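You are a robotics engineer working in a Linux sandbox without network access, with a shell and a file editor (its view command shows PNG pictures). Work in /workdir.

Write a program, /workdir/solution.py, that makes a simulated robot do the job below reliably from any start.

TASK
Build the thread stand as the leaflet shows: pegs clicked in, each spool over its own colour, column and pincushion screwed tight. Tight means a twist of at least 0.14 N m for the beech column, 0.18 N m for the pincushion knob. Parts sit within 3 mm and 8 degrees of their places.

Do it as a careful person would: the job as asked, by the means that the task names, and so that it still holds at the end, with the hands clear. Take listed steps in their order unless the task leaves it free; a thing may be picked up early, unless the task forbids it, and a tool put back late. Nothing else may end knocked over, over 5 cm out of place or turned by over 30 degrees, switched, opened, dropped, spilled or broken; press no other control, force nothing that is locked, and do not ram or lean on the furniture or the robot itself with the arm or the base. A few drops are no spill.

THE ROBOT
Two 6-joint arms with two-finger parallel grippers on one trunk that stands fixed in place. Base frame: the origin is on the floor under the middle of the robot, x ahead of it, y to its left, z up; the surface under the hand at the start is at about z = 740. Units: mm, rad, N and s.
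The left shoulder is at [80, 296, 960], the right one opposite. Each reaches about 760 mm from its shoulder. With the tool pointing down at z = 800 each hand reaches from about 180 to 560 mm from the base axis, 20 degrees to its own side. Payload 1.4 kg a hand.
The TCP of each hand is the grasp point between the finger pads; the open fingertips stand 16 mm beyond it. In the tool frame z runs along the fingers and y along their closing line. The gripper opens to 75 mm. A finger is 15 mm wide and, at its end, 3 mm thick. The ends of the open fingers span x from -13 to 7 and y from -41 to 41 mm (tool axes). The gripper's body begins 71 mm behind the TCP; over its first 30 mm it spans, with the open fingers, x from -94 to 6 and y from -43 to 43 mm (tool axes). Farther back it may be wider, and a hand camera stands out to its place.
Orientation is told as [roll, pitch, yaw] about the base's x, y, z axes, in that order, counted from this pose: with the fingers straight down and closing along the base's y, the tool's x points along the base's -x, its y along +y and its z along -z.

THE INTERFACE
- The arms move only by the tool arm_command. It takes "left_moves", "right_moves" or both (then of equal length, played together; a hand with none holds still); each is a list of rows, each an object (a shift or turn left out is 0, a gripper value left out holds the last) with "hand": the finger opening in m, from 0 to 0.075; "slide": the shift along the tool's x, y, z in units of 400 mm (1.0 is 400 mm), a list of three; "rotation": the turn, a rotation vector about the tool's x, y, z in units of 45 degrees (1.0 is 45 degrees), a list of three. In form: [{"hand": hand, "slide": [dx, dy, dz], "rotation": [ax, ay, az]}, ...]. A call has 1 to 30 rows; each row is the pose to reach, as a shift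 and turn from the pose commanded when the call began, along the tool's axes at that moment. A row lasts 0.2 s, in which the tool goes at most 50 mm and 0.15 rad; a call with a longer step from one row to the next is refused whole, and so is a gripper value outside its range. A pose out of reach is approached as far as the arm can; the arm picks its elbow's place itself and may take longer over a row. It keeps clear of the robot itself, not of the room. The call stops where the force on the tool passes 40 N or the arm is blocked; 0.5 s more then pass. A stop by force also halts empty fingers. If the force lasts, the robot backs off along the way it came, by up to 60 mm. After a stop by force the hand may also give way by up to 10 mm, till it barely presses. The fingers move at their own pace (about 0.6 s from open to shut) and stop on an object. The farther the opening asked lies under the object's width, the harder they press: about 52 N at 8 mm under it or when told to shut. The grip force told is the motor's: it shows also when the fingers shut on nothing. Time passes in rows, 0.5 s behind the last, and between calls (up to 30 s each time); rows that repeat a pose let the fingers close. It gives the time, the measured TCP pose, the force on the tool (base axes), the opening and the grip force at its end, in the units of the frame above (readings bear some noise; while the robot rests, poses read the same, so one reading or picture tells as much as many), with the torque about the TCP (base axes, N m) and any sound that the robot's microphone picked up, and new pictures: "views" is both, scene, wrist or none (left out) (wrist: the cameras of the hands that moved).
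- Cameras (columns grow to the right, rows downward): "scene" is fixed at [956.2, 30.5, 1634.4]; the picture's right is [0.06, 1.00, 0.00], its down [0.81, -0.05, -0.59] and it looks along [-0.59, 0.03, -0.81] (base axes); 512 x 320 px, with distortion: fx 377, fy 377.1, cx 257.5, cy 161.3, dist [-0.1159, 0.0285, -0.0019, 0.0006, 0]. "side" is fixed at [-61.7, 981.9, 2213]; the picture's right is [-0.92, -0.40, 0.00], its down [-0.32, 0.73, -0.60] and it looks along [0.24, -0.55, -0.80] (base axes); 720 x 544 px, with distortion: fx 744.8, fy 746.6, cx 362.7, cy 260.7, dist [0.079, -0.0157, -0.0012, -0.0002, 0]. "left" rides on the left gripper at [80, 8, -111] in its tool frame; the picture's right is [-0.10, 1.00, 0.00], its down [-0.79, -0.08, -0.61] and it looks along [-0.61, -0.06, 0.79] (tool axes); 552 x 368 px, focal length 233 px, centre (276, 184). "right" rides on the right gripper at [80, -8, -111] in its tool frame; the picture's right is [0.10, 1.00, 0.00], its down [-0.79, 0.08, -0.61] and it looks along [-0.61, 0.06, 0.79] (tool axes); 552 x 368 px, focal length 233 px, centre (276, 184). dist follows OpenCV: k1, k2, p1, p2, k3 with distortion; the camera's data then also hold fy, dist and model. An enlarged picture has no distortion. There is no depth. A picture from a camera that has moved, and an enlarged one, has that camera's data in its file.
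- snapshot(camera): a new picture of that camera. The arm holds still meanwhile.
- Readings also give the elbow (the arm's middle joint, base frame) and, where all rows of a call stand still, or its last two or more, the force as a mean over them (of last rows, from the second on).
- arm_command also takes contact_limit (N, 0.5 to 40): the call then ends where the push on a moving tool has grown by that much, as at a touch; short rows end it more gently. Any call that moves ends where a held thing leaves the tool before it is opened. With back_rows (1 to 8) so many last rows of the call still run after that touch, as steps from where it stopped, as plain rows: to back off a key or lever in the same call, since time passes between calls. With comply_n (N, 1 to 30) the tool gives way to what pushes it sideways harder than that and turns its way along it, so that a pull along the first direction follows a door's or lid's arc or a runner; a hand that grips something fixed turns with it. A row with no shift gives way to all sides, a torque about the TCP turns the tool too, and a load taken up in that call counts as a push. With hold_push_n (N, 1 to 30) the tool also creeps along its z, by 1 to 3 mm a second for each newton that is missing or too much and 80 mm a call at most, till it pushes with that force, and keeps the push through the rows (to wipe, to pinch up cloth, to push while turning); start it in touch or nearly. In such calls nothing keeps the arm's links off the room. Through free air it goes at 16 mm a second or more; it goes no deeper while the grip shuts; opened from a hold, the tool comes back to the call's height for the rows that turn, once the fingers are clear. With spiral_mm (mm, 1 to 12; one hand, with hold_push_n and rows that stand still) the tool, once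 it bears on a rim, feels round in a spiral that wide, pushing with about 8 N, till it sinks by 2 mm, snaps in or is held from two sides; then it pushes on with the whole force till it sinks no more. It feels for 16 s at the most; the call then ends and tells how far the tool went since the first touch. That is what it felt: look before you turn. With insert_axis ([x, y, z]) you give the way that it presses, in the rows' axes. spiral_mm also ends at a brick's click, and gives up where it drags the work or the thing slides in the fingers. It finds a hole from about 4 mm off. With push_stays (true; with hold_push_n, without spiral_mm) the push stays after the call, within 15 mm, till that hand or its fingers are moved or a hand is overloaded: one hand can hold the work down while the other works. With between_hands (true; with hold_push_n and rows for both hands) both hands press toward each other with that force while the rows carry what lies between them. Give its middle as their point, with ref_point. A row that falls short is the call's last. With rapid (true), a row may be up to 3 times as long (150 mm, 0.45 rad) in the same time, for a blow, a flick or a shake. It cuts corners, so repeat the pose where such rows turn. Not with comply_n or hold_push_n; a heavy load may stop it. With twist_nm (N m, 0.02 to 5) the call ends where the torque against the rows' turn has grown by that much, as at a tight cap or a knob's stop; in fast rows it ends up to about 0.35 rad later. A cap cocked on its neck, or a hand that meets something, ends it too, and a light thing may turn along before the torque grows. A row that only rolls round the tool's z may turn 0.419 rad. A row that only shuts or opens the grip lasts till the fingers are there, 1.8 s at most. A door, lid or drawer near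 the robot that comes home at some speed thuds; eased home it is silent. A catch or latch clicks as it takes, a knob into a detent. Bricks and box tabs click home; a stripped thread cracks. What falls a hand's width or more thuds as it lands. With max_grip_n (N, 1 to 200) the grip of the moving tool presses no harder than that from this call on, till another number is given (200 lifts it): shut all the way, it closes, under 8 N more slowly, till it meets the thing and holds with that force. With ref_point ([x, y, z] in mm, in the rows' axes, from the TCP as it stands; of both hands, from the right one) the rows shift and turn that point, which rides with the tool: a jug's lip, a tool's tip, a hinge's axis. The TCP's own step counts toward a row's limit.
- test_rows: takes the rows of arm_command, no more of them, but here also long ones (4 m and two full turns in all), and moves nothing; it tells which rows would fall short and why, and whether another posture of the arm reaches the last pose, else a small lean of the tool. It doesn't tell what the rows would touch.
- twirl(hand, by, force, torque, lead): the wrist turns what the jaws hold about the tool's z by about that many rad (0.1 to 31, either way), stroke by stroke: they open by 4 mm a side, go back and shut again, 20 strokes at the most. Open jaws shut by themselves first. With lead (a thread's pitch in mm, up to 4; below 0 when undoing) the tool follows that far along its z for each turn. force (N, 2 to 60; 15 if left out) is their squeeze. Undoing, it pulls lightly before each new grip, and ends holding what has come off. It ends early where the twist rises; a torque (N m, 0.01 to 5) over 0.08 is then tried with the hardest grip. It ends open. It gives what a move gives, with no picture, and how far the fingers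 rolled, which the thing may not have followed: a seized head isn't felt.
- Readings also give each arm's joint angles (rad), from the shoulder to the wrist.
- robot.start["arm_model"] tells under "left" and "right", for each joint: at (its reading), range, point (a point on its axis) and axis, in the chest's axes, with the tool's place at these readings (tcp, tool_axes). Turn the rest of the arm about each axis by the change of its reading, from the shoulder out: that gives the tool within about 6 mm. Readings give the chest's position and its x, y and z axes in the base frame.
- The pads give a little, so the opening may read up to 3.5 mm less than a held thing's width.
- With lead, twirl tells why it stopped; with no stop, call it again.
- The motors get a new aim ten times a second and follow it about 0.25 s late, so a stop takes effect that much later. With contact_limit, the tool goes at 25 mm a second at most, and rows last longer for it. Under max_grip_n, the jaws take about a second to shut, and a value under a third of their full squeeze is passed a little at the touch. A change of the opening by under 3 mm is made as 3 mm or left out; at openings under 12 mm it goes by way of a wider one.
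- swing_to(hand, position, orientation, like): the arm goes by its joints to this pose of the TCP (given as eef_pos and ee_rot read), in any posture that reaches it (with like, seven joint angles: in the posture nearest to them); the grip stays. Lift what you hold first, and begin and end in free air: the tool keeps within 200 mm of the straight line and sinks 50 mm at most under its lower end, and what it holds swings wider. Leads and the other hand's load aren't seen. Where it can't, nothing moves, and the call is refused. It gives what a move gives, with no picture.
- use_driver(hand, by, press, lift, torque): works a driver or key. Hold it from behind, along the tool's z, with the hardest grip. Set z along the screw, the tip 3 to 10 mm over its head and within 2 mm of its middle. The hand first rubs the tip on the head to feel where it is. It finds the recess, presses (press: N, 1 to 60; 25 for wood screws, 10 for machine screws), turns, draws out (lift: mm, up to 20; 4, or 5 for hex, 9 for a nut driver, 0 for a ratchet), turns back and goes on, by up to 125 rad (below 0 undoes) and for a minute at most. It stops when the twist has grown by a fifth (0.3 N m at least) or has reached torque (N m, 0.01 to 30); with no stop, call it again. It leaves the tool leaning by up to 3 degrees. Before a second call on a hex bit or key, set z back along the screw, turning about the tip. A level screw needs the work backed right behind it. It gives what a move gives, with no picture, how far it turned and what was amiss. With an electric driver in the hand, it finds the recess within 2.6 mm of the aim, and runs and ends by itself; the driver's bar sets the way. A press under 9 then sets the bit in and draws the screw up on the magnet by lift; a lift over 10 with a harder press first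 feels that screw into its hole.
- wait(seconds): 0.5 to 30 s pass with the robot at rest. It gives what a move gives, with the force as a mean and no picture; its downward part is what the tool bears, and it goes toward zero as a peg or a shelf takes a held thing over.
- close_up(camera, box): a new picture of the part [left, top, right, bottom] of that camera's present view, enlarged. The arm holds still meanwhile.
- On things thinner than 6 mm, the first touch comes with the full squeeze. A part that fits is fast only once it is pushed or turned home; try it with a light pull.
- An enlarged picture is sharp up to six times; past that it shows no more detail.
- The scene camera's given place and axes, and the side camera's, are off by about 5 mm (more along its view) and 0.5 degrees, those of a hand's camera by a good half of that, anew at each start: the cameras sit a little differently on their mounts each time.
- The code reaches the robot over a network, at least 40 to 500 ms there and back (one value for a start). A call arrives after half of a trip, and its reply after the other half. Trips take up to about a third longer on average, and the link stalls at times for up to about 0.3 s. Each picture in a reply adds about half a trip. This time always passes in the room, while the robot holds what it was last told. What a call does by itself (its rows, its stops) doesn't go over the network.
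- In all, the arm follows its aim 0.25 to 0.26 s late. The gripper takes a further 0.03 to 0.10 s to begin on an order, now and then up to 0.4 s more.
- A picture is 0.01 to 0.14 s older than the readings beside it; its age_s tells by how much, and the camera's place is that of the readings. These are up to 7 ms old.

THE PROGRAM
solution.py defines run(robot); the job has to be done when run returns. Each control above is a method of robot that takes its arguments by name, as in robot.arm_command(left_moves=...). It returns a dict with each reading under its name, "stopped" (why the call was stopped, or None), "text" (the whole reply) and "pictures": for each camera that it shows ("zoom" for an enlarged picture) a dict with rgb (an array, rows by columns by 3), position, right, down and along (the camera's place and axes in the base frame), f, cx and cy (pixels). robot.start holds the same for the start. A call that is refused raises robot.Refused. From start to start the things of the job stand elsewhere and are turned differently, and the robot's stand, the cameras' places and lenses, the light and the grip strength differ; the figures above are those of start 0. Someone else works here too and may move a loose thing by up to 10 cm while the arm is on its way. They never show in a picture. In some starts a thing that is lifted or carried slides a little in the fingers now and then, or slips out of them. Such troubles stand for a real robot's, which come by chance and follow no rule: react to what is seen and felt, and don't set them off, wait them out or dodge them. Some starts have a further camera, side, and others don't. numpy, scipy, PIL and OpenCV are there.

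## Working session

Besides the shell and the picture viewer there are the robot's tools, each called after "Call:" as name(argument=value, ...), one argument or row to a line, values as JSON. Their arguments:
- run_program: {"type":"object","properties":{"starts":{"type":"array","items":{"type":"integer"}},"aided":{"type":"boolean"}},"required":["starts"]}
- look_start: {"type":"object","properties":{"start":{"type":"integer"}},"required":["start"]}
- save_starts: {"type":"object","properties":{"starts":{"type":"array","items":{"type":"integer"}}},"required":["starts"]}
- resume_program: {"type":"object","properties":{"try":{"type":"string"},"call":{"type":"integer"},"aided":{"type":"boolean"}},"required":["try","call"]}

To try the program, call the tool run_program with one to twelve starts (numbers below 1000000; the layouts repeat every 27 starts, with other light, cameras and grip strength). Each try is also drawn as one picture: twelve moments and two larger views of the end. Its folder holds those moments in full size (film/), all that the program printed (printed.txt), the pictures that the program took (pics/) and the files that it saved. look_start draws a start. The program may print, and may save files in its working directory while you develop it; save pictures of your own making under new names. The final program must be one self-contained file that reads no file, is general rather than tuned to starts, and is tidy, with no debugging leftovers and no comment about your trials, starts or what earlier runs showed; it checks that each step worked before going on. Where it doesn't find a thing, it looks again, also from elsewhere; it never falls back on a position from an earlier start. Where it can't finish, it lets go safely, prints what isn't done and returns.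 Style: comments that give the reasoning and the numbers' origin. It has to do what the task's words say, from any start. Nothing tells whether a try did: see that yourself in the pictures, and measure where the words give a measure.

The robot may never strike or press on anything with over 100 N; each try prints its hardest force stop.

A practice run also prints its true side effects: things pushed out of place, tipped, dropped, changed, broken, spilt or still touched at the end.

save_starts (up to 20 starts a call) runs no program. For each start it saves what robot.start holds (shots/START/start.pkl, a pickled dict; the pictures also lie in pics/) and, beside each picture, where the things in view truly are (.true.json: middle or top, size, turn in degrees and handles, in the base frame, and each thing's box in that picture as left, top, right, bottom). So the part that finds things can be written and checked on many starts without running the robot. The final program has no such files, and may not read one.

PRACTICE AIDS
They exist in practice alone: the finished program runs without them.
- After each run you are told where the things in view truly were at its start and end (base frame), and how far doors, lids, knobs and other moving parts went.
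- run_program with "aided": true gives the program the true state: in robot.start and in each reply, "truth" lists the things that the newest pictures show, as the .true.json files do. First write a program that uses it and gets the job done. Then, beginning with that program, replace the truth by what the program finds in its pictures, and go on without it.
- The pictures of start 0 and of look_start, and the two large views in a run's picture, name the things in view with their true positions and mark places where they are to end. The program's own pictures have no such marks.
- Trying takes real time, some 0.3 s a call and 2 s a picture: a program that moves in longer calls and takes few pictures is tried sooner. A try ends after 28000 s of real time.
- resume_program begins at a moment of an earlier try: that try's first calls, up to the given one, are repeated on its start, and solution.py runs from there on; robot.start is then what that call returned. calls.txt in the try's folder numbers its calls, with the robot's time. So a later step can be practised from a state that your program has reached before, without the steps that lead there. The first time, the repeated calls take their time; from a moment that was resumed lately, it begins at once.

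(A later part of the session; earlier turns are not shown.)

```bash
cd /workdir && ls && cat src/dev.py
```

```text
a1.py
a10.py
a11.py
a12.py
a2.py
a3.py
a4.py
a5.py
a6.py
a7.py
a8.py
a9.py
b1.py
b2.py
ba.py
build.py
cal12.py
det.py
e.py
ed.py
f1.py
f2.py
g1.py
g10.py
g11.py
g12.py
g13.py
g14.py
g15.py
g2.py
g3.py
g4.py
g5.py
g6.py
g7.py
g8.py
g9.py
geo.py
i1.py
i2.py
l1.py
l2.py
l3.py
l4.py
lib.py
m1.txt
m2.txt
mock.py
mos.py
o1.py
off.py
pics
runs
s5.py
s6.py
shots
solution.py
src
src_019
src_021
src_024
src_026
src_028
src_029
src_030
src_031
st.py
start0
t1.py
t10.py
t11.py
t12.py
t13.py
t14.py
t15.py
t16.py
t17.py
t18.py
t19.py
t2.py
t20.py
t21.py
t3.py
t4.py
t5.py
t6.py
t7.py
t8.py
t9.py
tile.py
tr.py
v
vw.py
# ---- dev hooks
import pickle, time
np.set_printoptions(linewidth=200, suppress=True, precision=1)
DEV = {}
class Spy:
    """logs every call's text (without the readings) to texts.txt"""
    def __init__(s, robot):
        s.r = robot; s.start = robot.start; s.Refused = robot.Refused; s.n = 0; s.t0 = time.time(); s.f = open('texts.txt', 'w'); s.truth = robot.start.get('truth') or []; s.last = robot.start
    def __getattr__(s, name):
        def call(**kw):
            s.n += 1
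            if s.last['clock'] > CAP or time.time() - s.t0 > 3 * CAP: raise Cap()
            r = getattr(s.r, name)(**kw)
            if r.get('truth'): s.truth = r['truth']
            if 'clock' in r: s.last = r
            keep = [l for l in r['text'].split('\n') if not l.startswith(('left_', 'right_', 'chest', 'clock')) and 'allow a turn' not in l and 'of its own' not in l]
            rows = [len(v) for k, v in kw.items() if k.endswith('moves')]
            s.f.write(f"{s.n} {time.time()-s.t0:.1f} {name} {rows} t={r.get('clock')} {r.get('stopped')} | {' | '.join(keep)}\n"); s.f.flush()
            for l in keep:
                if 'heard' in l or 'stopped' in l: note('      !!', s.n, l[:200])
            return r
        return call
_note = open('notes.txt', 'w')
def note(*a): print(*a, file=_note, flush=True)
def spy(robot):
    DEV['robot'] = Spy(robot); DEV['log'] = open('views.pkl', 'wb'); DEV['n'] = 0
    pickle.dump(dict(robot.start), DEV['log'])
    return DEV['robot']
import sys
_plays = open('plays.txt', 'w')
def played(arm, before, batch):
    f = lambda v: ' '.join('%.1f' % x for x in v)
    print(DEV['robot'].n, arm.side[0], sys._getframe(2).f_code.co_name, sys._getframe(3).f_code.co_name, len(batch), f(1e3 * before), '|', f(1e3 * (batch[-1] - before)), '|', f(1e3 * (arm.q - before)), '|', f(arm.force), file=_plays, flush=True)
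_said = []
def print(*a, _print=print, **k):
    if not k:
        note('PRINT', *a)
        if a in _said or str(a[0]).endswith('is on.'): return
        _said.append(a)
    _print(*a, **k)
def watch(bench): DEV['bench'] = bench
def now(): return 'call %d t=%.0f real %.0f' % (DEV['robot'].n, DEV['robot'].last['clock'], time.time() - DEV['robot'].t0)
STOP_AFTER = None
def enough(bench, seats): return STOP_AFTER is not None and sum(s.done for s in seats) >= STOP_AFTER
NAMES = dict(base='base', column='column', peg='peg', spool='cotton', shelf='shelf', bobbin='pink', pincushion='cushion')
def truth_of(bench, thing):
    T = [t for t in DEV['robot'].truth if NAMES[thing.kind.name] in t['name']]
    if not T: return ''
    t = min(T, key=lambda t: norm(np.array(t['centre']) - thing.middle - DEV.get('frame', 0)))
    if thing.kind is BASE: DEV['frame'] = np.array(t['centre']) - thing.place * (1, 1, 0) - 760 * Z
    return 'T(%d %d %d y%d t%d)' % (*t['centre'], t['yaw'], t['tilt'])
def seen(view, tag, thing=None, sighting=None):
    b = DEV['bench']; DEV['n'] += 1
    pickle.dump(dict(n=DEV['n'], call=DEV['robot'].n, tag=tag, side=view.arm.side, jpg=cv2.imencode('.jpg', np.ascontiguousarray(view.rgb), [1, 96])[1], focal=view.focal, centre=view.centre, q=view.q, opening=view.arm.opening,
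                     errors=view.arm.errors.copy(), cast=view.arm.cast, kind=thing and thing.kind.name, before=thing and thing.pose, pose=sighting and sighting.pose, support=sighting and sighting.support,
                     things=[(t.kind.name, t.colour, t.pose, t.mounted, t is thing) for t in b.things], truth=DEV['robot'].truth), DEV['log']); DEV['log'].flush()
    if thing:
        d = difference(sighting.pose, thing.pose); R = view.tool[:3, :3] if tag == 'held' else np.eye(3)
        note('     #%d' % DEV['n'], tag, thing, 'sup %.2f cov %.2f' % (sighting.support, sighting.coverage), d[:3] @ R, np.degrees(d[3:] @ R), truth_of(b, thing))
def err(arm, pose):
    e = difference(arm.tool(), pose); return f'{e[:3]} {np.degrees(e[3:])}'
def state(arm): return f'z {arm.tool()[2,3]:.1f} F {arm.force} Mz {arm.moment[2]:.2f} w {arm.opening} lag {((arm.command-arm.q)*1e3).round().astype(int) if arm.command is not None else None}'

DROPS = {(443, 81): ('column', 1, 0), (505, 45): ('peg', 2, 0), (498, 3): ('peg', 1, 0.5), (327, 115): ('peg', 4, 0), (422, 17): ('spool', 1, 0), (364, 42): ('spool', 2, 0.5), (518, -75): ('shelf', 1, 0), (311, 113): ('pincushion', 1, 0.4), (321, -3): ('column', 1, 0.5), (457, 24): ('spool', 3, 0.85), (443, 106): ('bobbin', 2, 0.5)}
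def mischief(bench, arm, seat):
    c = [t['centre'][:2] for t in DEV['robot'].start.get('truth') or [] if 'base' in t['name']]
    d = c and [v for k, v in DROPS.items() if norm(np.subtract(k, c[0])) < 3]
    if not d or d[0][0] != seat.kind.name: return
    DEV['puts'] = DEV.get('puts', 0) + 1
    if DEV['puts'] != d[0][1]: return
    if d[0][2]:
        step = (seat.pose[:3, 3] - arm.held.place) * (1, 1, 0) * d[0][2]; step[2] = (bench.top if d[0][2] > .6 else 800) + 20 - arm.held.place[2]
        bench.travel(arm, shift(step) @ arm.pose)
    note('DROP', arm.held, arm.held.place, now())
    arm.relax(seat.kind.width + 12); arm.relax(0)
    raise Setback('dropped on purpose')

CAP = 3300
class Cap(BaseException): pass
_run = run
def run(robot):
    try: _run(robot)
    except Cap: note('CAP', now()); print('CAP')
```

```bash
cd /workdir && cat src/p9_job.py src/p8_skills.py
```

```text
# ---------------------------------------------------------------------------------------- the job

EASY = 5.0          # a transfer that costs more than this is worth turning the base for
SKEW = 0.035        # the shelf is left turned by no more than this: a quarter of the 8 degrees allowed
PAYLOAD = 13.7      # a hand may bear 1.4 kg
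PATIENCE = 14       # the steps that may pass without a part being finished


def leaflet(bench):
    """All seats in the leaflet's order. The heights are those of the faces that the parts come to rest on."""
    colours = bench.discs or list(HUES)
    column = Seat(COLUMN, bench.base, 3.3 * Z)
    pegs = [Seat(PEG, bench.base, socket + 1.3 * Z) for socket in SOCKETS]
    spools = [Seat(SPOOL, peg, 19 * Z, colour) for peg, colour in zip(pegs, colours)]
    # In the leaflet's view from above, one of the shelf's pins is opposite the red spool.
    shelf = Seat(SHELF, column, 70.6 * Z, yaw=np.pi + 2 * np.pi / 5 * colours.index("red"))
    bobbins = [Seat(BOBBIN, shelf, pin + 6.9 * Z) for pin in SHELF_PINS]
    return [column, *pegs, *spools, shelf, *bobbins, Seat(CUSHION, column, 92.6 * Z)]


def helpful_turn(bench, seats, options, present):
    """The least turn of the base that makes a seat easy, or else the one that helps most; None if none helps."""
    pose, best = bench.base.pose, (present - 2, None)
    for angle in np.arange(0.3, 2 * np.pi, 0.3):
        bench.base.pose = pose @ about(Z, -angle)
        found = transfers(bench, seats, options)
        if found and found[0][0] < best[0] - 0.3:
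            best = (found[0][0], angle)
        if best[1] and best[0] < EASY - 2:
            break
    bench.base.pose = pose
    return best[1]


def vacancies(bench, thing):
    """The flat places that are free for a part. The one where it has fallen over is among them."""
    radius, solids = thing.kind.shape.radius, bench.solids(thing)
    places = [place for place, size in bench.vacant if size > radius - 6 and gap(place[None] + 5 * Z, solids) > radius + 10]
    if thing.host:
        return places
    return [place for place in places if norm(place - thing.place) > 30] if thing.upright else [thing.ground, *places]


def stop_over(bench, seats, options):
    """Stands a part that can't go straight to its seat on the vacant place from which it goes on best.

    A part that can't be stood up either is laid down anew, in a way that is handier.
    """
    ways = []
    for lying in (True,) if seats[0].kind is PEG else (False, True):
        for thing in {hold.thing for hold in options if not (lying and hold.thing.upright)}:
            for place in vacancies(bench, thing):
                cost, hold = cheapest([hold for hold in options if hold.thing is thing],
                                      lambda hold: rate_rests(bench, hold.arm, thing, hold.grasp, place, lying))
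                if hold and lying:                   # a hand that leans far is at ease 550 mm from its shoulder
                    ways.append((cost + abs(norm((place - hold.arm.mount[:3, 3])[:2]) - 550) / 50, hold, place, lying))
                elif hold:
                    onward = transfers(bench, seats, holds(bench, [Thing(thing.kind, shift(place), thing.colour)]))
                    ways.append((cost + (onward[0][0] if onward else 20), hold, place, lying))
        if ways:
            break
    else:
        raise Setback(f"no way is found to bring the {seats[0]} to its place")
    _, hold, place, lying = min(ways, key=lambda way: way[0])
    note("stop over", hold.thing, hold.arm.side, hold.lean, place, lying)  #dev
    if not hold.arm.held:
        pick(bench, hold)
        bench.gauge(hold.arm)
    rest_on(bench, hold.arm, place, lying)


def finish(bench, seat):
    """Makes sure that a part which has been put on is home, and tight if it is screwed."""
    if seat.kind.twist:
        screw(bench, seat)
    if excess(bench, bench.working, seat) >= HOME:
        if seat.kind.twist:
            raise Setback(f"the {seat} is tight but not down")
        press_home(bench, seat)
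    else:
        seat.done = True
        print(f"The {seat} is on.")


def advance(bench, seats):
    """Takes one step towards filling the open seats of the kind that comes first."""
    kind = next(seat.kind for seat in seats if not seat.done)
    shelf = next(seat for seat in seats if seat.kind is SHELF)
    seats = [seat for seat in seats if seat.kind is kind and not seat.done]
    for seat in seats:
        if seat.part:
            return finish(bench, seat)
    if kind is CUSHION and abs(shelf.skew) > SKEW and not bench.working.held:
        note("true up", np.degrees(shelf.skew))  #dev
        return true_up(bench, shelf)
    things = [thing for thing in bench.things if any(seat.takes(thing) for seat in seats)]
    if not things:
        return hunt(bench, kind, seats[0].colour)
    options = holds(bench, things)
    # A part that has to be held at more than 45 degrees is first stood up; a peg can't stand.
    direct = [hold for hold in options if kind is PEG or hold.grasp[2, 2] < -0.7]
    found = transfers(bench, seats, direct)
    note("PLAN", kind.name, now(), [(round(cost, 1), hold.arm.side, hold.lean and round(np.degrees(hold.lean))) for cost, hold, _ in found])  #dev
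    easy = [one for one in found if one[0] < EASY]
    if direct and not easy and kind in (PEG, SPOOL) and bench.heft < PAYLOAD:
        angle = helpful_turn(bench, seats, direct, found[0][0] if found else np.inf)
        if angle:
            note("turn base", angle)  #dev
            return turn_base(bench, next(thing for thing in bench.things if thing.kind is COLUMN), angle)
    if not found:
        return stop_over(bench, seats, options)
    _, hold, seat = easy[-1] if easy else found[0]        # the hardest first, while it has few neighbours
    if not hold.arm.held:
        pick(bench, hold)
    put(bench, hold.arm, seat)


def recover(bench):
    """After a setback: takes the working hand up into free air, and searches for what it has lost.

    A part with which nothing works out is put back, to be taken in another way.
    """
    arm = bench.working
    if arm is None:
        return
    bench.mishaps.append(bench.approached)
    arm.relax()
    lost = arm.held if arm.held and arm.opening < arm.held.kind.width / 2 else None
    if lost:
        lost.attach(None)
        arm.held = None
    withdraw(bench, arm)
    if lost:
        miss(bench, lost)
    if arm.held and len(bench.mishaps) % 6 == 0:
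        bench.mishaps += [arm.source] * 2
        set_down(bench, arm, arm.source)


def persist(bench, step, finished):
    """Repeats a step, with a recovery after each setback, till finished() holds. Tells whether it came to that."""
    patience, shaken, bench.mishaps = PATIENCE, False, []
    while patience > 0 and not finished():
        try:
            if shaken:
                shaken = False
                recover(bench)
            step()
            patience -= 1
        except (Setback, bench.Refused) as setback:
            print(f"Setback: {setback}.")
            note("SETBACK", setback, now())  #dev
            patience, shaken = patience - getattr(setback, "weight", 1), True
    return finished()


def clear_away(bench):
    """Puts back what is still held and takes both hands away from the stand."""
    for arm in sorted(bench.arms, key=lambda arm: arm is not bench.working):
        withdraw(bench, arm)
        if arm.held:
            set_down(bench, arm, arm.source)
        bench.park(arm)
    bench.clear = True


def run(robot):
    robot = spy(robot)  #dev
    bench = Bench(robot)
    watch(bench)  #dev
    ready = persist(bench, lambda: survey(bench), lambda: bench.surveyed)
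    seats = leaflet(bench)
    for count in range(1, len(seats) + 1):
        ready = ready and persist(bench, lambda: advance(bench, seats), lambda: sum(seat.done for seat in seats) >= count)
        ready = ready and not enough(bench, seats)  #dev
    persist(bench, lambda: clear_away(bench), lambda: bench.clear)
    left = [str(seat) for seat in seats if not seat.done]
    print("Not done: " + ", ".join(left) + "." if left else "The thread stand is built.")
    note("END", now())  #dev


# ---------------------------------------------------------------------------------------- taking and leaving

def shut(arm, kind):
    """Closes the fingers, and tells whether they have a part of this kind between them."""
    arm.relax(0)
    note("   shut", kind.name, arm.opening)  #dev
    return abs(arm.opening + 1.3 - kind.width) < 2.2          # the pads give by 1.3 mm


def over(pose, thing):
    """The tool's pose straight above this one at which the fingertips are clear of a thing."""
    lowest = carry(pose, finger_points(thing.kind.width))[:, 2].min()
    return shift(max(thing.solids()[:, 4].max() + 14 - lowest, 0) * Z) @ pose


def leave(arm, part):
    """Opens the fingers round a part and draws them up."""
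    arm.relax(part.kind.width + RELEASE_PLAY)
    if arm.held:
        arm.held = None
        part.attach(None)
    arm.line(over(arm.pose, part))


def miss(bench, thing):
    """A part isn't where it was thought to be: forgets it and searches for it."""
    print(f"The {thing} isn't where it was expected; looking for it.")
    bench.things.remove(thing)
    hunt(bench, thing.kind, thing.colour, thing.middle)
    raise Setback(f"the {thing} has turned up elsewhere")


def pick(bench, hold):
    """Takes a loose part. It is sighted from just above, and once more between the open fingers."""
    arm, thing, kind = hold.arm, hold.thing, hold.thing.kind
    for attempt in range(4):
        own, cost = rate_picks(bench, arm, thing, hold.lean)
        cost += bool(attempt) * norm(difference(thing.pose @ own, arm.pose)[:, 3:], axis=1)
        if np.isinf(cost.min()):
            raise Setback(f"the {thing} can't be taken as planned")
        grip = own[cost.argmin()]
        step = difference(over(thing.pose @ grip, thing), arm.pose)
        if attempt and norm(step[:2]) < 6 and norm(step[3:]) < 0.12:
            break
        bench.approach(arm, over(thing.pose @ grip, thing), kind.width + PICK_PLAY)
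        if not bench.spot(arm, thing, 20):
            miss(bench, thing)
    arm.line(thing.pose @ grip, 9)
    note("   down", err(arm, thing.pose @ grip))  #dev
    if not bench.spot(arm, thing, 4):
        arm.line(over(arm.pose, thing))
        miss(bench, thing)
    target = carry(thing.pose @ grip, pad(hold.lean)[None])[0]
    arm.aim(pad(hold.lean), target, 2.0, slack=2.0, kicks=4)
    note("   aimed", err(arm, thing.pose @ grip))  #dev
    if arm.locate(pad(hold.lean))[2] > target[2] + 8 or not shut(arm, kind):     # a tray's rim may stop a finger
        thing.failed.append(arm.pose[:3, 1])
        arm.relax(kind.width + PICK_PLAY)
        arm.line(over(arm.pose, thing))
        raise Setback(f"the fingers didn't get the {thing}")
    if kind is not BOBBIN and not (kind is PEG and thing.upright):        # those may stand on holders
        bench.vacant.append((thing.ground, kind.shape.radius))
    # The fingers draw the part into their middle, and square to them.
    grasp = upended(kind, inv(arm.pose) @ thing.pose)
    grasp = about(np.cross(Y, grasp[:3, 2]), grasp[1, 2]) @ grasp
    grasp[1, 3] = 0
    arm.held, arm.source = thing, arm.pose
    thing.host, thing.own, thing.slots, thing.failed = arm, grasp, None, []
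    arm.line(shift(30 * Z) @ arm.pose, 8)


def set_down(bench, arm, tool):
    """Lets go of the held part at a pose of the tool at which it touches the ground."""
    bench.approach(arm, shift(30 * Z) @ tool)
    arm.line(tool, 6, free=False)
    arm.lower(4)
    leave(arm, arm.held)


def rest_on(bench, arm, place, lying):
    """Stands or lays the held part on a vacant place."""
    part = arm.held
    tools, cost = rate_rests(bench, arm, part, part.own, place, lying)
    if np.isinf(cost.min()):
        raise Setback(f"the {part} can't be set down")
    set_down(bench, arm, tools[cost.argmin()])
    if not lying:
        part.pose = shift(place) @ about(Z, yaw_of(part.pose))
    if not bench.spot(arm, part, 25):
        miss(bench, part)


# ---------------------------------------------------------------------------------------- putting parts on

def watch_base(bench, arm, radius=10.0):
    """Measures the base from where the hand is. If it has been moved, finds it, and the step is planned anew."""
    if not bench.spot_base(arm, radius):
        print("The base isn't where it was expected; looking for it.")
        withdraw(bench, arm)
        find_base(bench, arm)
        raise Setback("the base has been found again")


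def sight_mouth(bench, arm, seat):
    """Where a seat's mouth is, as this hand's camera sees it now.

    Pegs and shelf have play, so a seat on one of them is measured on that part itself. If it doesn't show,
    it is checked from elsewhere. After that the base has to do, as the held part may just be hiding it.
    """
    watch_base(bench, arm)
    if seat.host.kind in (PEG, SHELF) and bench.inspect(arm, seat.host) is None and not seat.doubted:
        seat.doubted, seat.under.done = True, False
        withdraw(bench, arm)
        find_base(bench, arm)
        raise Setback(f"the {seat.host} doesn't show in its place")
    return carry(seat.pose, seat.kind.lead * Z[None])[0]


def hover(arm, mouth, height):
    """The tool's pose that has the held part upright and ready to be lowered onto a mouth."""
    return arm.poised(shift(mouth) @ about(Z, yaw_of(arm.held.pose)) @ inv(arm.held.own), height)


def line_up(bench, arm, seat, offset):
    """Brings the held part, upright, about 7 mm over the mouth of its seat. Returns where the mouth is.

    Only a small last correction is trusted without another look, and only if the elbow has kept still.
    """
    part = arm.held
    for _ in range(10):
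        bench.gauge(arm)
        foot = part.own[:3, 3]
        mouth = sight_mouth(bench, arm, seat) + arm.pose[:3, :2] @ offset * (1, 1, 0)
        q, aside = arm.solve(foot, mouth), arm.aside(foot, mouth)
        note("   line_up aside %.1f tilt %.1f height %.1f" % (aside, np.degrees(tilt_of(arm.tool(q) @ part.own)), part.place[2] - mouth[2]))  #dev
        if aside > 6 or tilt_of(arm.tool(q) @ part.own) > 0.035 or not 3 < part.place[2] - mouth[2] < 13:
            arm.line(hover(arm, mouth, 8), 6)
            continue
        arm.aim(foot, mouth, 0.5, height=7, slack=3.5)
        note("   aimed", 260 * (arm.solve(foot, mouth) - arm.q)[[PITCH, YAW]], "%.0f" % (1e3 * (arm.q - q)[ELBOW]))  #dev
        if aside < 2.5 and arm.aside(foot, mouth) < 1.2 and abs(arm.q - q)[ELBOW] < 0.03:
            return mouth
    raise Setback(f"the {part} can't be lined up with its seat")


def enter(arm, mouth):
    """Lowers the held part onto a mouth and coaxes it in with 4 N. Tells whether it has sunk in.

    The chamfers draw it in from 2 mm off, and it then sinks by 3 mm or more. The camera may misjudge the
    depth by 2 mm, but not what the coaxing adds to it; so that counts twice.
    """
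    part = arm.held
    arm.lower(part.place[2] - mouth[2] + min(part.kind.lead / 2.2, 8))
    note("   lowered", part.place - mouth, arm.force)  #dev
    depth = first = mouth[2] - part.place[2]
    if depth < 4.5:
        arm.press(4, part.own[:3, 3], wiggle=1.0)
        note("   coaxed", part.place - mouth, arm.force)  #dev
        depth = mouth[2] - part.place[2]
    if 2 * depth - first > 3.3:
        return True
    # It stands on the rim. That tells its height, and so how far it is along the camera's line of sight.
    ray = part.place - arm.locate(arm.lens[:3, 3])
    part.pose = shift(ray * depth / ray[2]) @ part.pose
    return False


def click_in(bench, arm, seat, mouth):
    """Presses a peg harder and harder till its catch is heard to snap, or its collar is seen to be down."""
    peg = arm.held
    for force in range(8, 33, 3):                    # push fits take 5 to about 25 N
        try:
            arm.press(force, peg.own[:3, 3])
        except Setback:
            if not snapped(arm):
                raise
        note("   pressed", force, peg.place - mouth, arm.force, snapped(arm))  #dev
        if snapped(arm):
            return True
        if norm((peg.place - mouth)[:2]) > 6:        # it is on the rim after all, and swings in the fingers
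            break
    arm.relax()
    bench.gauge(arm)
    depth = sight_mouth(bench, arm, seat) - peg.place
    note("   no snap", depth)  #dev
    return depth[2] > PEG.lead - 2.5 and norm(depth[:2]) < 3


def snapped(arm):
    return "snap" in arm.heard or "click" in arm.heard


def slide_on(arm, seat):
    """Takes a part that has found its pin down along it, to just above its seat. Tells whether it got half way."""
    part, kind, floor = arm.held, seat.kind, seat.pose[2, 3]
    goal = shift([*(part.place + seat.pose[:3, 3])[:2] / 2, floor + kind.drop - 1]) @ about(Z, yaw_of(part.pose))
    if part.place[2] > goal[2, 3] + 2:
        arm.line(goal @ inv(part.own), 6, free=False)
    note("   slid", part.place - seat.pose[:3, 3], arm.force)  #dev
    if part.place[2] > goal[2, 3] + 4:
        arm.press(4, part.own[:3, 3], wiggle=1.0)
        note("   coaxed", part.place - seat.pose[:3, 3], arm.force)  #dev
    return part.place[2] < floor + (kind.lead + kind.drop) / 2


def put(bench, arm, seat):
    """Puts the held part on its seat and lets go of it."""
    part, kind = arm.held, seat.kind
    bench.use(arm)
    bench.gauge(arm)
    mischief(bench, arm, seat)  #dev
    tools, cost = rate_places(bench, arm, kind, part.own, seat.pose)
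    if np.isinf(cost.min()):
        raise Setback(f"the {part} can't be put on as it is held")
    bench.approach(arm, arm.poised(shift(kind.lead * Z) @ tools[cost.argmin()], 20))
    # The camera is least sure along its line of sight, so later tries feel along the tool's x first.
    for offset in ((0, 0), (0, 0), (0, 0), (1.5, 0), (-1.5, 0), (0, 1.3), (0, -1.3), (3, 0), (-3, 0)):
        mouth, arm.heard = line_up(bench, arm, seat, offset), ""
        if enter(arm, mouth):
            watch_base(bench, arm)
            if click_in(bench, arm, seat, mouth) if kind is PEG else slide_on(arm, seat):
                break
        note("   MISSED", offset)  #dev
        arm.line(shift((mouth[2] + 14 - part.place[2]) * Z) @ arm.pose, 6, free=False)
    else:
        raise Setback(f"the {part} doesn't go on")
    yaw = kind.least_turn(yaw_of(inv(seat.pose) @ part.pose))
    seat.part, arm.held, part.host, part.own, part.home = part, None, seat.host, seat.own @ about(Z, yaw), seat.own
    leave(arm, part)


def excess(bench, arm, seat):
    """How far a part stands above its seat. If it shows there from no side, the seat is open again."""
    part, heights = seat.part, []
    for yaw in (None, 0.8, -0.8):
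        if yaw:
            bench.face(arm, part.middle, 230, yaw, 0.4)
        watch_base(bench, arm, 15)
        if seat.host.kind is SHELF:                  # it may have spun
            bench.inspect(arm, seat.host)
        height = bench.inspect(arm, part, seat.kind.lead)
        note("   excess", height)  #dev
        if height is not None:
            heights.append(height)
            if height < HOME:
                break
    if not heights:
        seat.part = None
        miss(bench, part)
    return heights[-1]


def reach_for(bench, arm, part, lean, yaw):
    """Takes the open fingers down round a mounted part."""
    bench.approach(arm, over(shift(part.place) @ grips(part.kind, lean, yaw), part), part.kind.width + RELEASE_PLAY)
    for attempt in range(6):
        watch_base(bench, arm, 15)
        goal = shift(part.place + part.kind.drop / 2 * Z) @ grips(part.kind, lean, yaw)
        step = difference(goal, arm.pose)
        if norm(step[:2]) > 4 and attempt % 2 == 0:
            arm.line(shift(-step[2] * Z) @ goal)
            continue
        arm.line(goal, 9, free=False)
        note("   reached", err(arm, goal))  #dev
        if arm.locate(pad(lean))[2] < carry(goal, pad(lean)[None])[0, 2] + 10:
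            return
        arm.line(shift(14 * Z) @ arm.pose, 6, free=False)         # a fingertip has landed on the part
    raise Setback(f"the fingers don't get down round the {part}")


def press_home(bench, seat):
    """Takes a part that has stuck on its way down, and presses it on."""
    part = seat.part
    arm, lean, yaw = best_grip(bench, part)
    reach_for(bench, arm, part, lean, yaw)
    if shut(arm, part.kind):
        arm.press(25 if part.kind is PEG else 8, pad(lean), wiggle=1.0)
    leave(arm, part)


# ---------------------------------------------------------------------------------------- turning

def wind(arm, part, grip, since, until, push):
    """Turns a gripped part clockwise from one angle to another, counted from the tool's pose grip, pressing it down."""
    axis, angles = shift(part.place), since + (until - since) * ease(int((until - since) / 0.09) + 2)
    arm.bear_along(arm.joints(axis @ about(Z, -angles) @ inv(axis) @ grip), push, (inv(grip) @ axis)[:3, 3])
    note("   piece", err(arm, axis @ about(Z, -until) @ inv(axis) @ grip), state(arm))  #dev


def turning(bench, part):
    """Turns a mounted part clockwise, stroke after stroke. Yields the arm and the angle every half radian."""
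    kind = part.kind
    arm, lean, first, last = best_stroke(bench, part)
    note("   strokes", arm.side, np.degrees([lean, first, last]))  #dev
    marks = np.linspace(0, first - last, max(1, round((first - last) / 0.5)) + 1)
    reach_for(bench, arm, part, lean, first)
    while shut(arm, kind):
        grip = arm.pose
        for since, until in zip(marks, marks[1:]):
            wind(arm, part, grip, since, until, 7.0)
            yield arm, until - since
        arm.relax(kind.width + RELEASE_PLAY)
        watch_base(bench, arm, 20)
        yaws = last + (first - last) * ease(int((first - last) / 0.09) + 2)
        arm.glide(arm.joints(shift(part.place + kind.drop / 2 * Z) @ grips(kind, lean, yaws)))
    raise Setback(f"the fingers didn't get the {part}")


def screw(bench, seat):
    """Screws a part down till the twist is well past what counts as tight.

    The torque that is read holds about 0.15 N m of the joints' friction, and some noise. So it is counted from
    what it reads while the part runs freely, and what it shows beyond tight is added up from piece to piece.
    """
    part, turned, idle, surplus = seat.part, 0.0, [0.15] * 3, 0.0
    for arm, angle in turning(bench, part):
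        turned += angle
        twist = arm.moment[2] - np.median(idle)
        surplus = max(surplus + twist / part.kind.twist - 1.15, 0)
        if surplus > 1.5 or turned > 60:             # the longer of the two threads has six turns
            break
        if not surplus:
            idle.append(arm.moment[2])
    note("   screwed", turned, twist, "crack" in arm.heard)  #dev
    leave(arm, part)
    if turned > 60:
        raise Setback(f"the {part} doesn't get tight")
    print(f"The {part} is tight at {twist:.2f} N m after {turned / (2 * np.pi):.1f} turns.")


def turn_base(bench, column, angle):
    """Turns the base clockwise by its column, which only tightens that further; by one stroke at most.

    The fingers would slip on the column before the base slid under its whole weight. So the hand bears
    a part of that, and a larger one the next time if the base hasn't followed.
    """
    arm, lean, first, last = best_stroke(bench, column)
    angle, before = min(angle, first - last), bench.base.pose
    note("   stroke", arm.side, np.degrees([lean, first, last]))  #dev
    reach_for(bench, arm, column, lean, (first + last + angle) / 2)
    if not shut(arm, COLUMN):
        raise Setback("the fingers didn't get the column")
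    wind(arm, column, arm.pose, 0, angle, -bench.heft)
    arm.press(3, pad(lean))
    note("   set down", state(arm))  #dev
    bench.base.slots = None
    leave(arm, column)
    withdraw(bench, arm)
    find_base(bench, arm)
    note("   turned", angle, yaw_of(inv(bench.base.pose) @ before), bench.heft)  #dev
    if yaw_of(inv(bench.base.pose) @ before) < angle / 2:
        bench.heft += 2.5


def true_up(bench, seat):
    """Turns the shelf, which spins freely on the column, till its pins stand as the leaflet shows them."""
    shelf = seat.part
    arm, lean, yaw = best_grip(bench, shelf, -seat.skew)
    reach_for(bench, arm, shelf, lean, yaw)
    if shut(arm, SHELF):
        watch_base(bench, arm)
        bench.inspect(arm, shelf)
        axis = shift(shelf.place)
        turns = axis @ about(Z, -seat.skew * ease(8)) @ inv(axis)
        arm.glide(arm.joints(turns @ arm.pose), free=False)
        shelf.pose = turns[-1] @ shelf.pose
    leave(arm, shelf)
    watch_base(bench, arm)
    bench.inspect(arm, shelf)
    note("   trued", np.degrees(seat.skew))  #dev


def withdraw(bench, arm):
    """Takes a hand, with what it holds, straight up till it is higher than the stand."""
    if arm.gripping and not arm.held:
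        arm.relax(arm.opening + RELEASE_PLAY)
    lowest = carry(arm.pose, bench.bulk(arm, arm.WIDEST))[:, 2].min()
    if lowest < bench.top + 15:
        arm.line(shift((bench.top + 20 - lowest) * Z) @ arm.pose, free=False)
```

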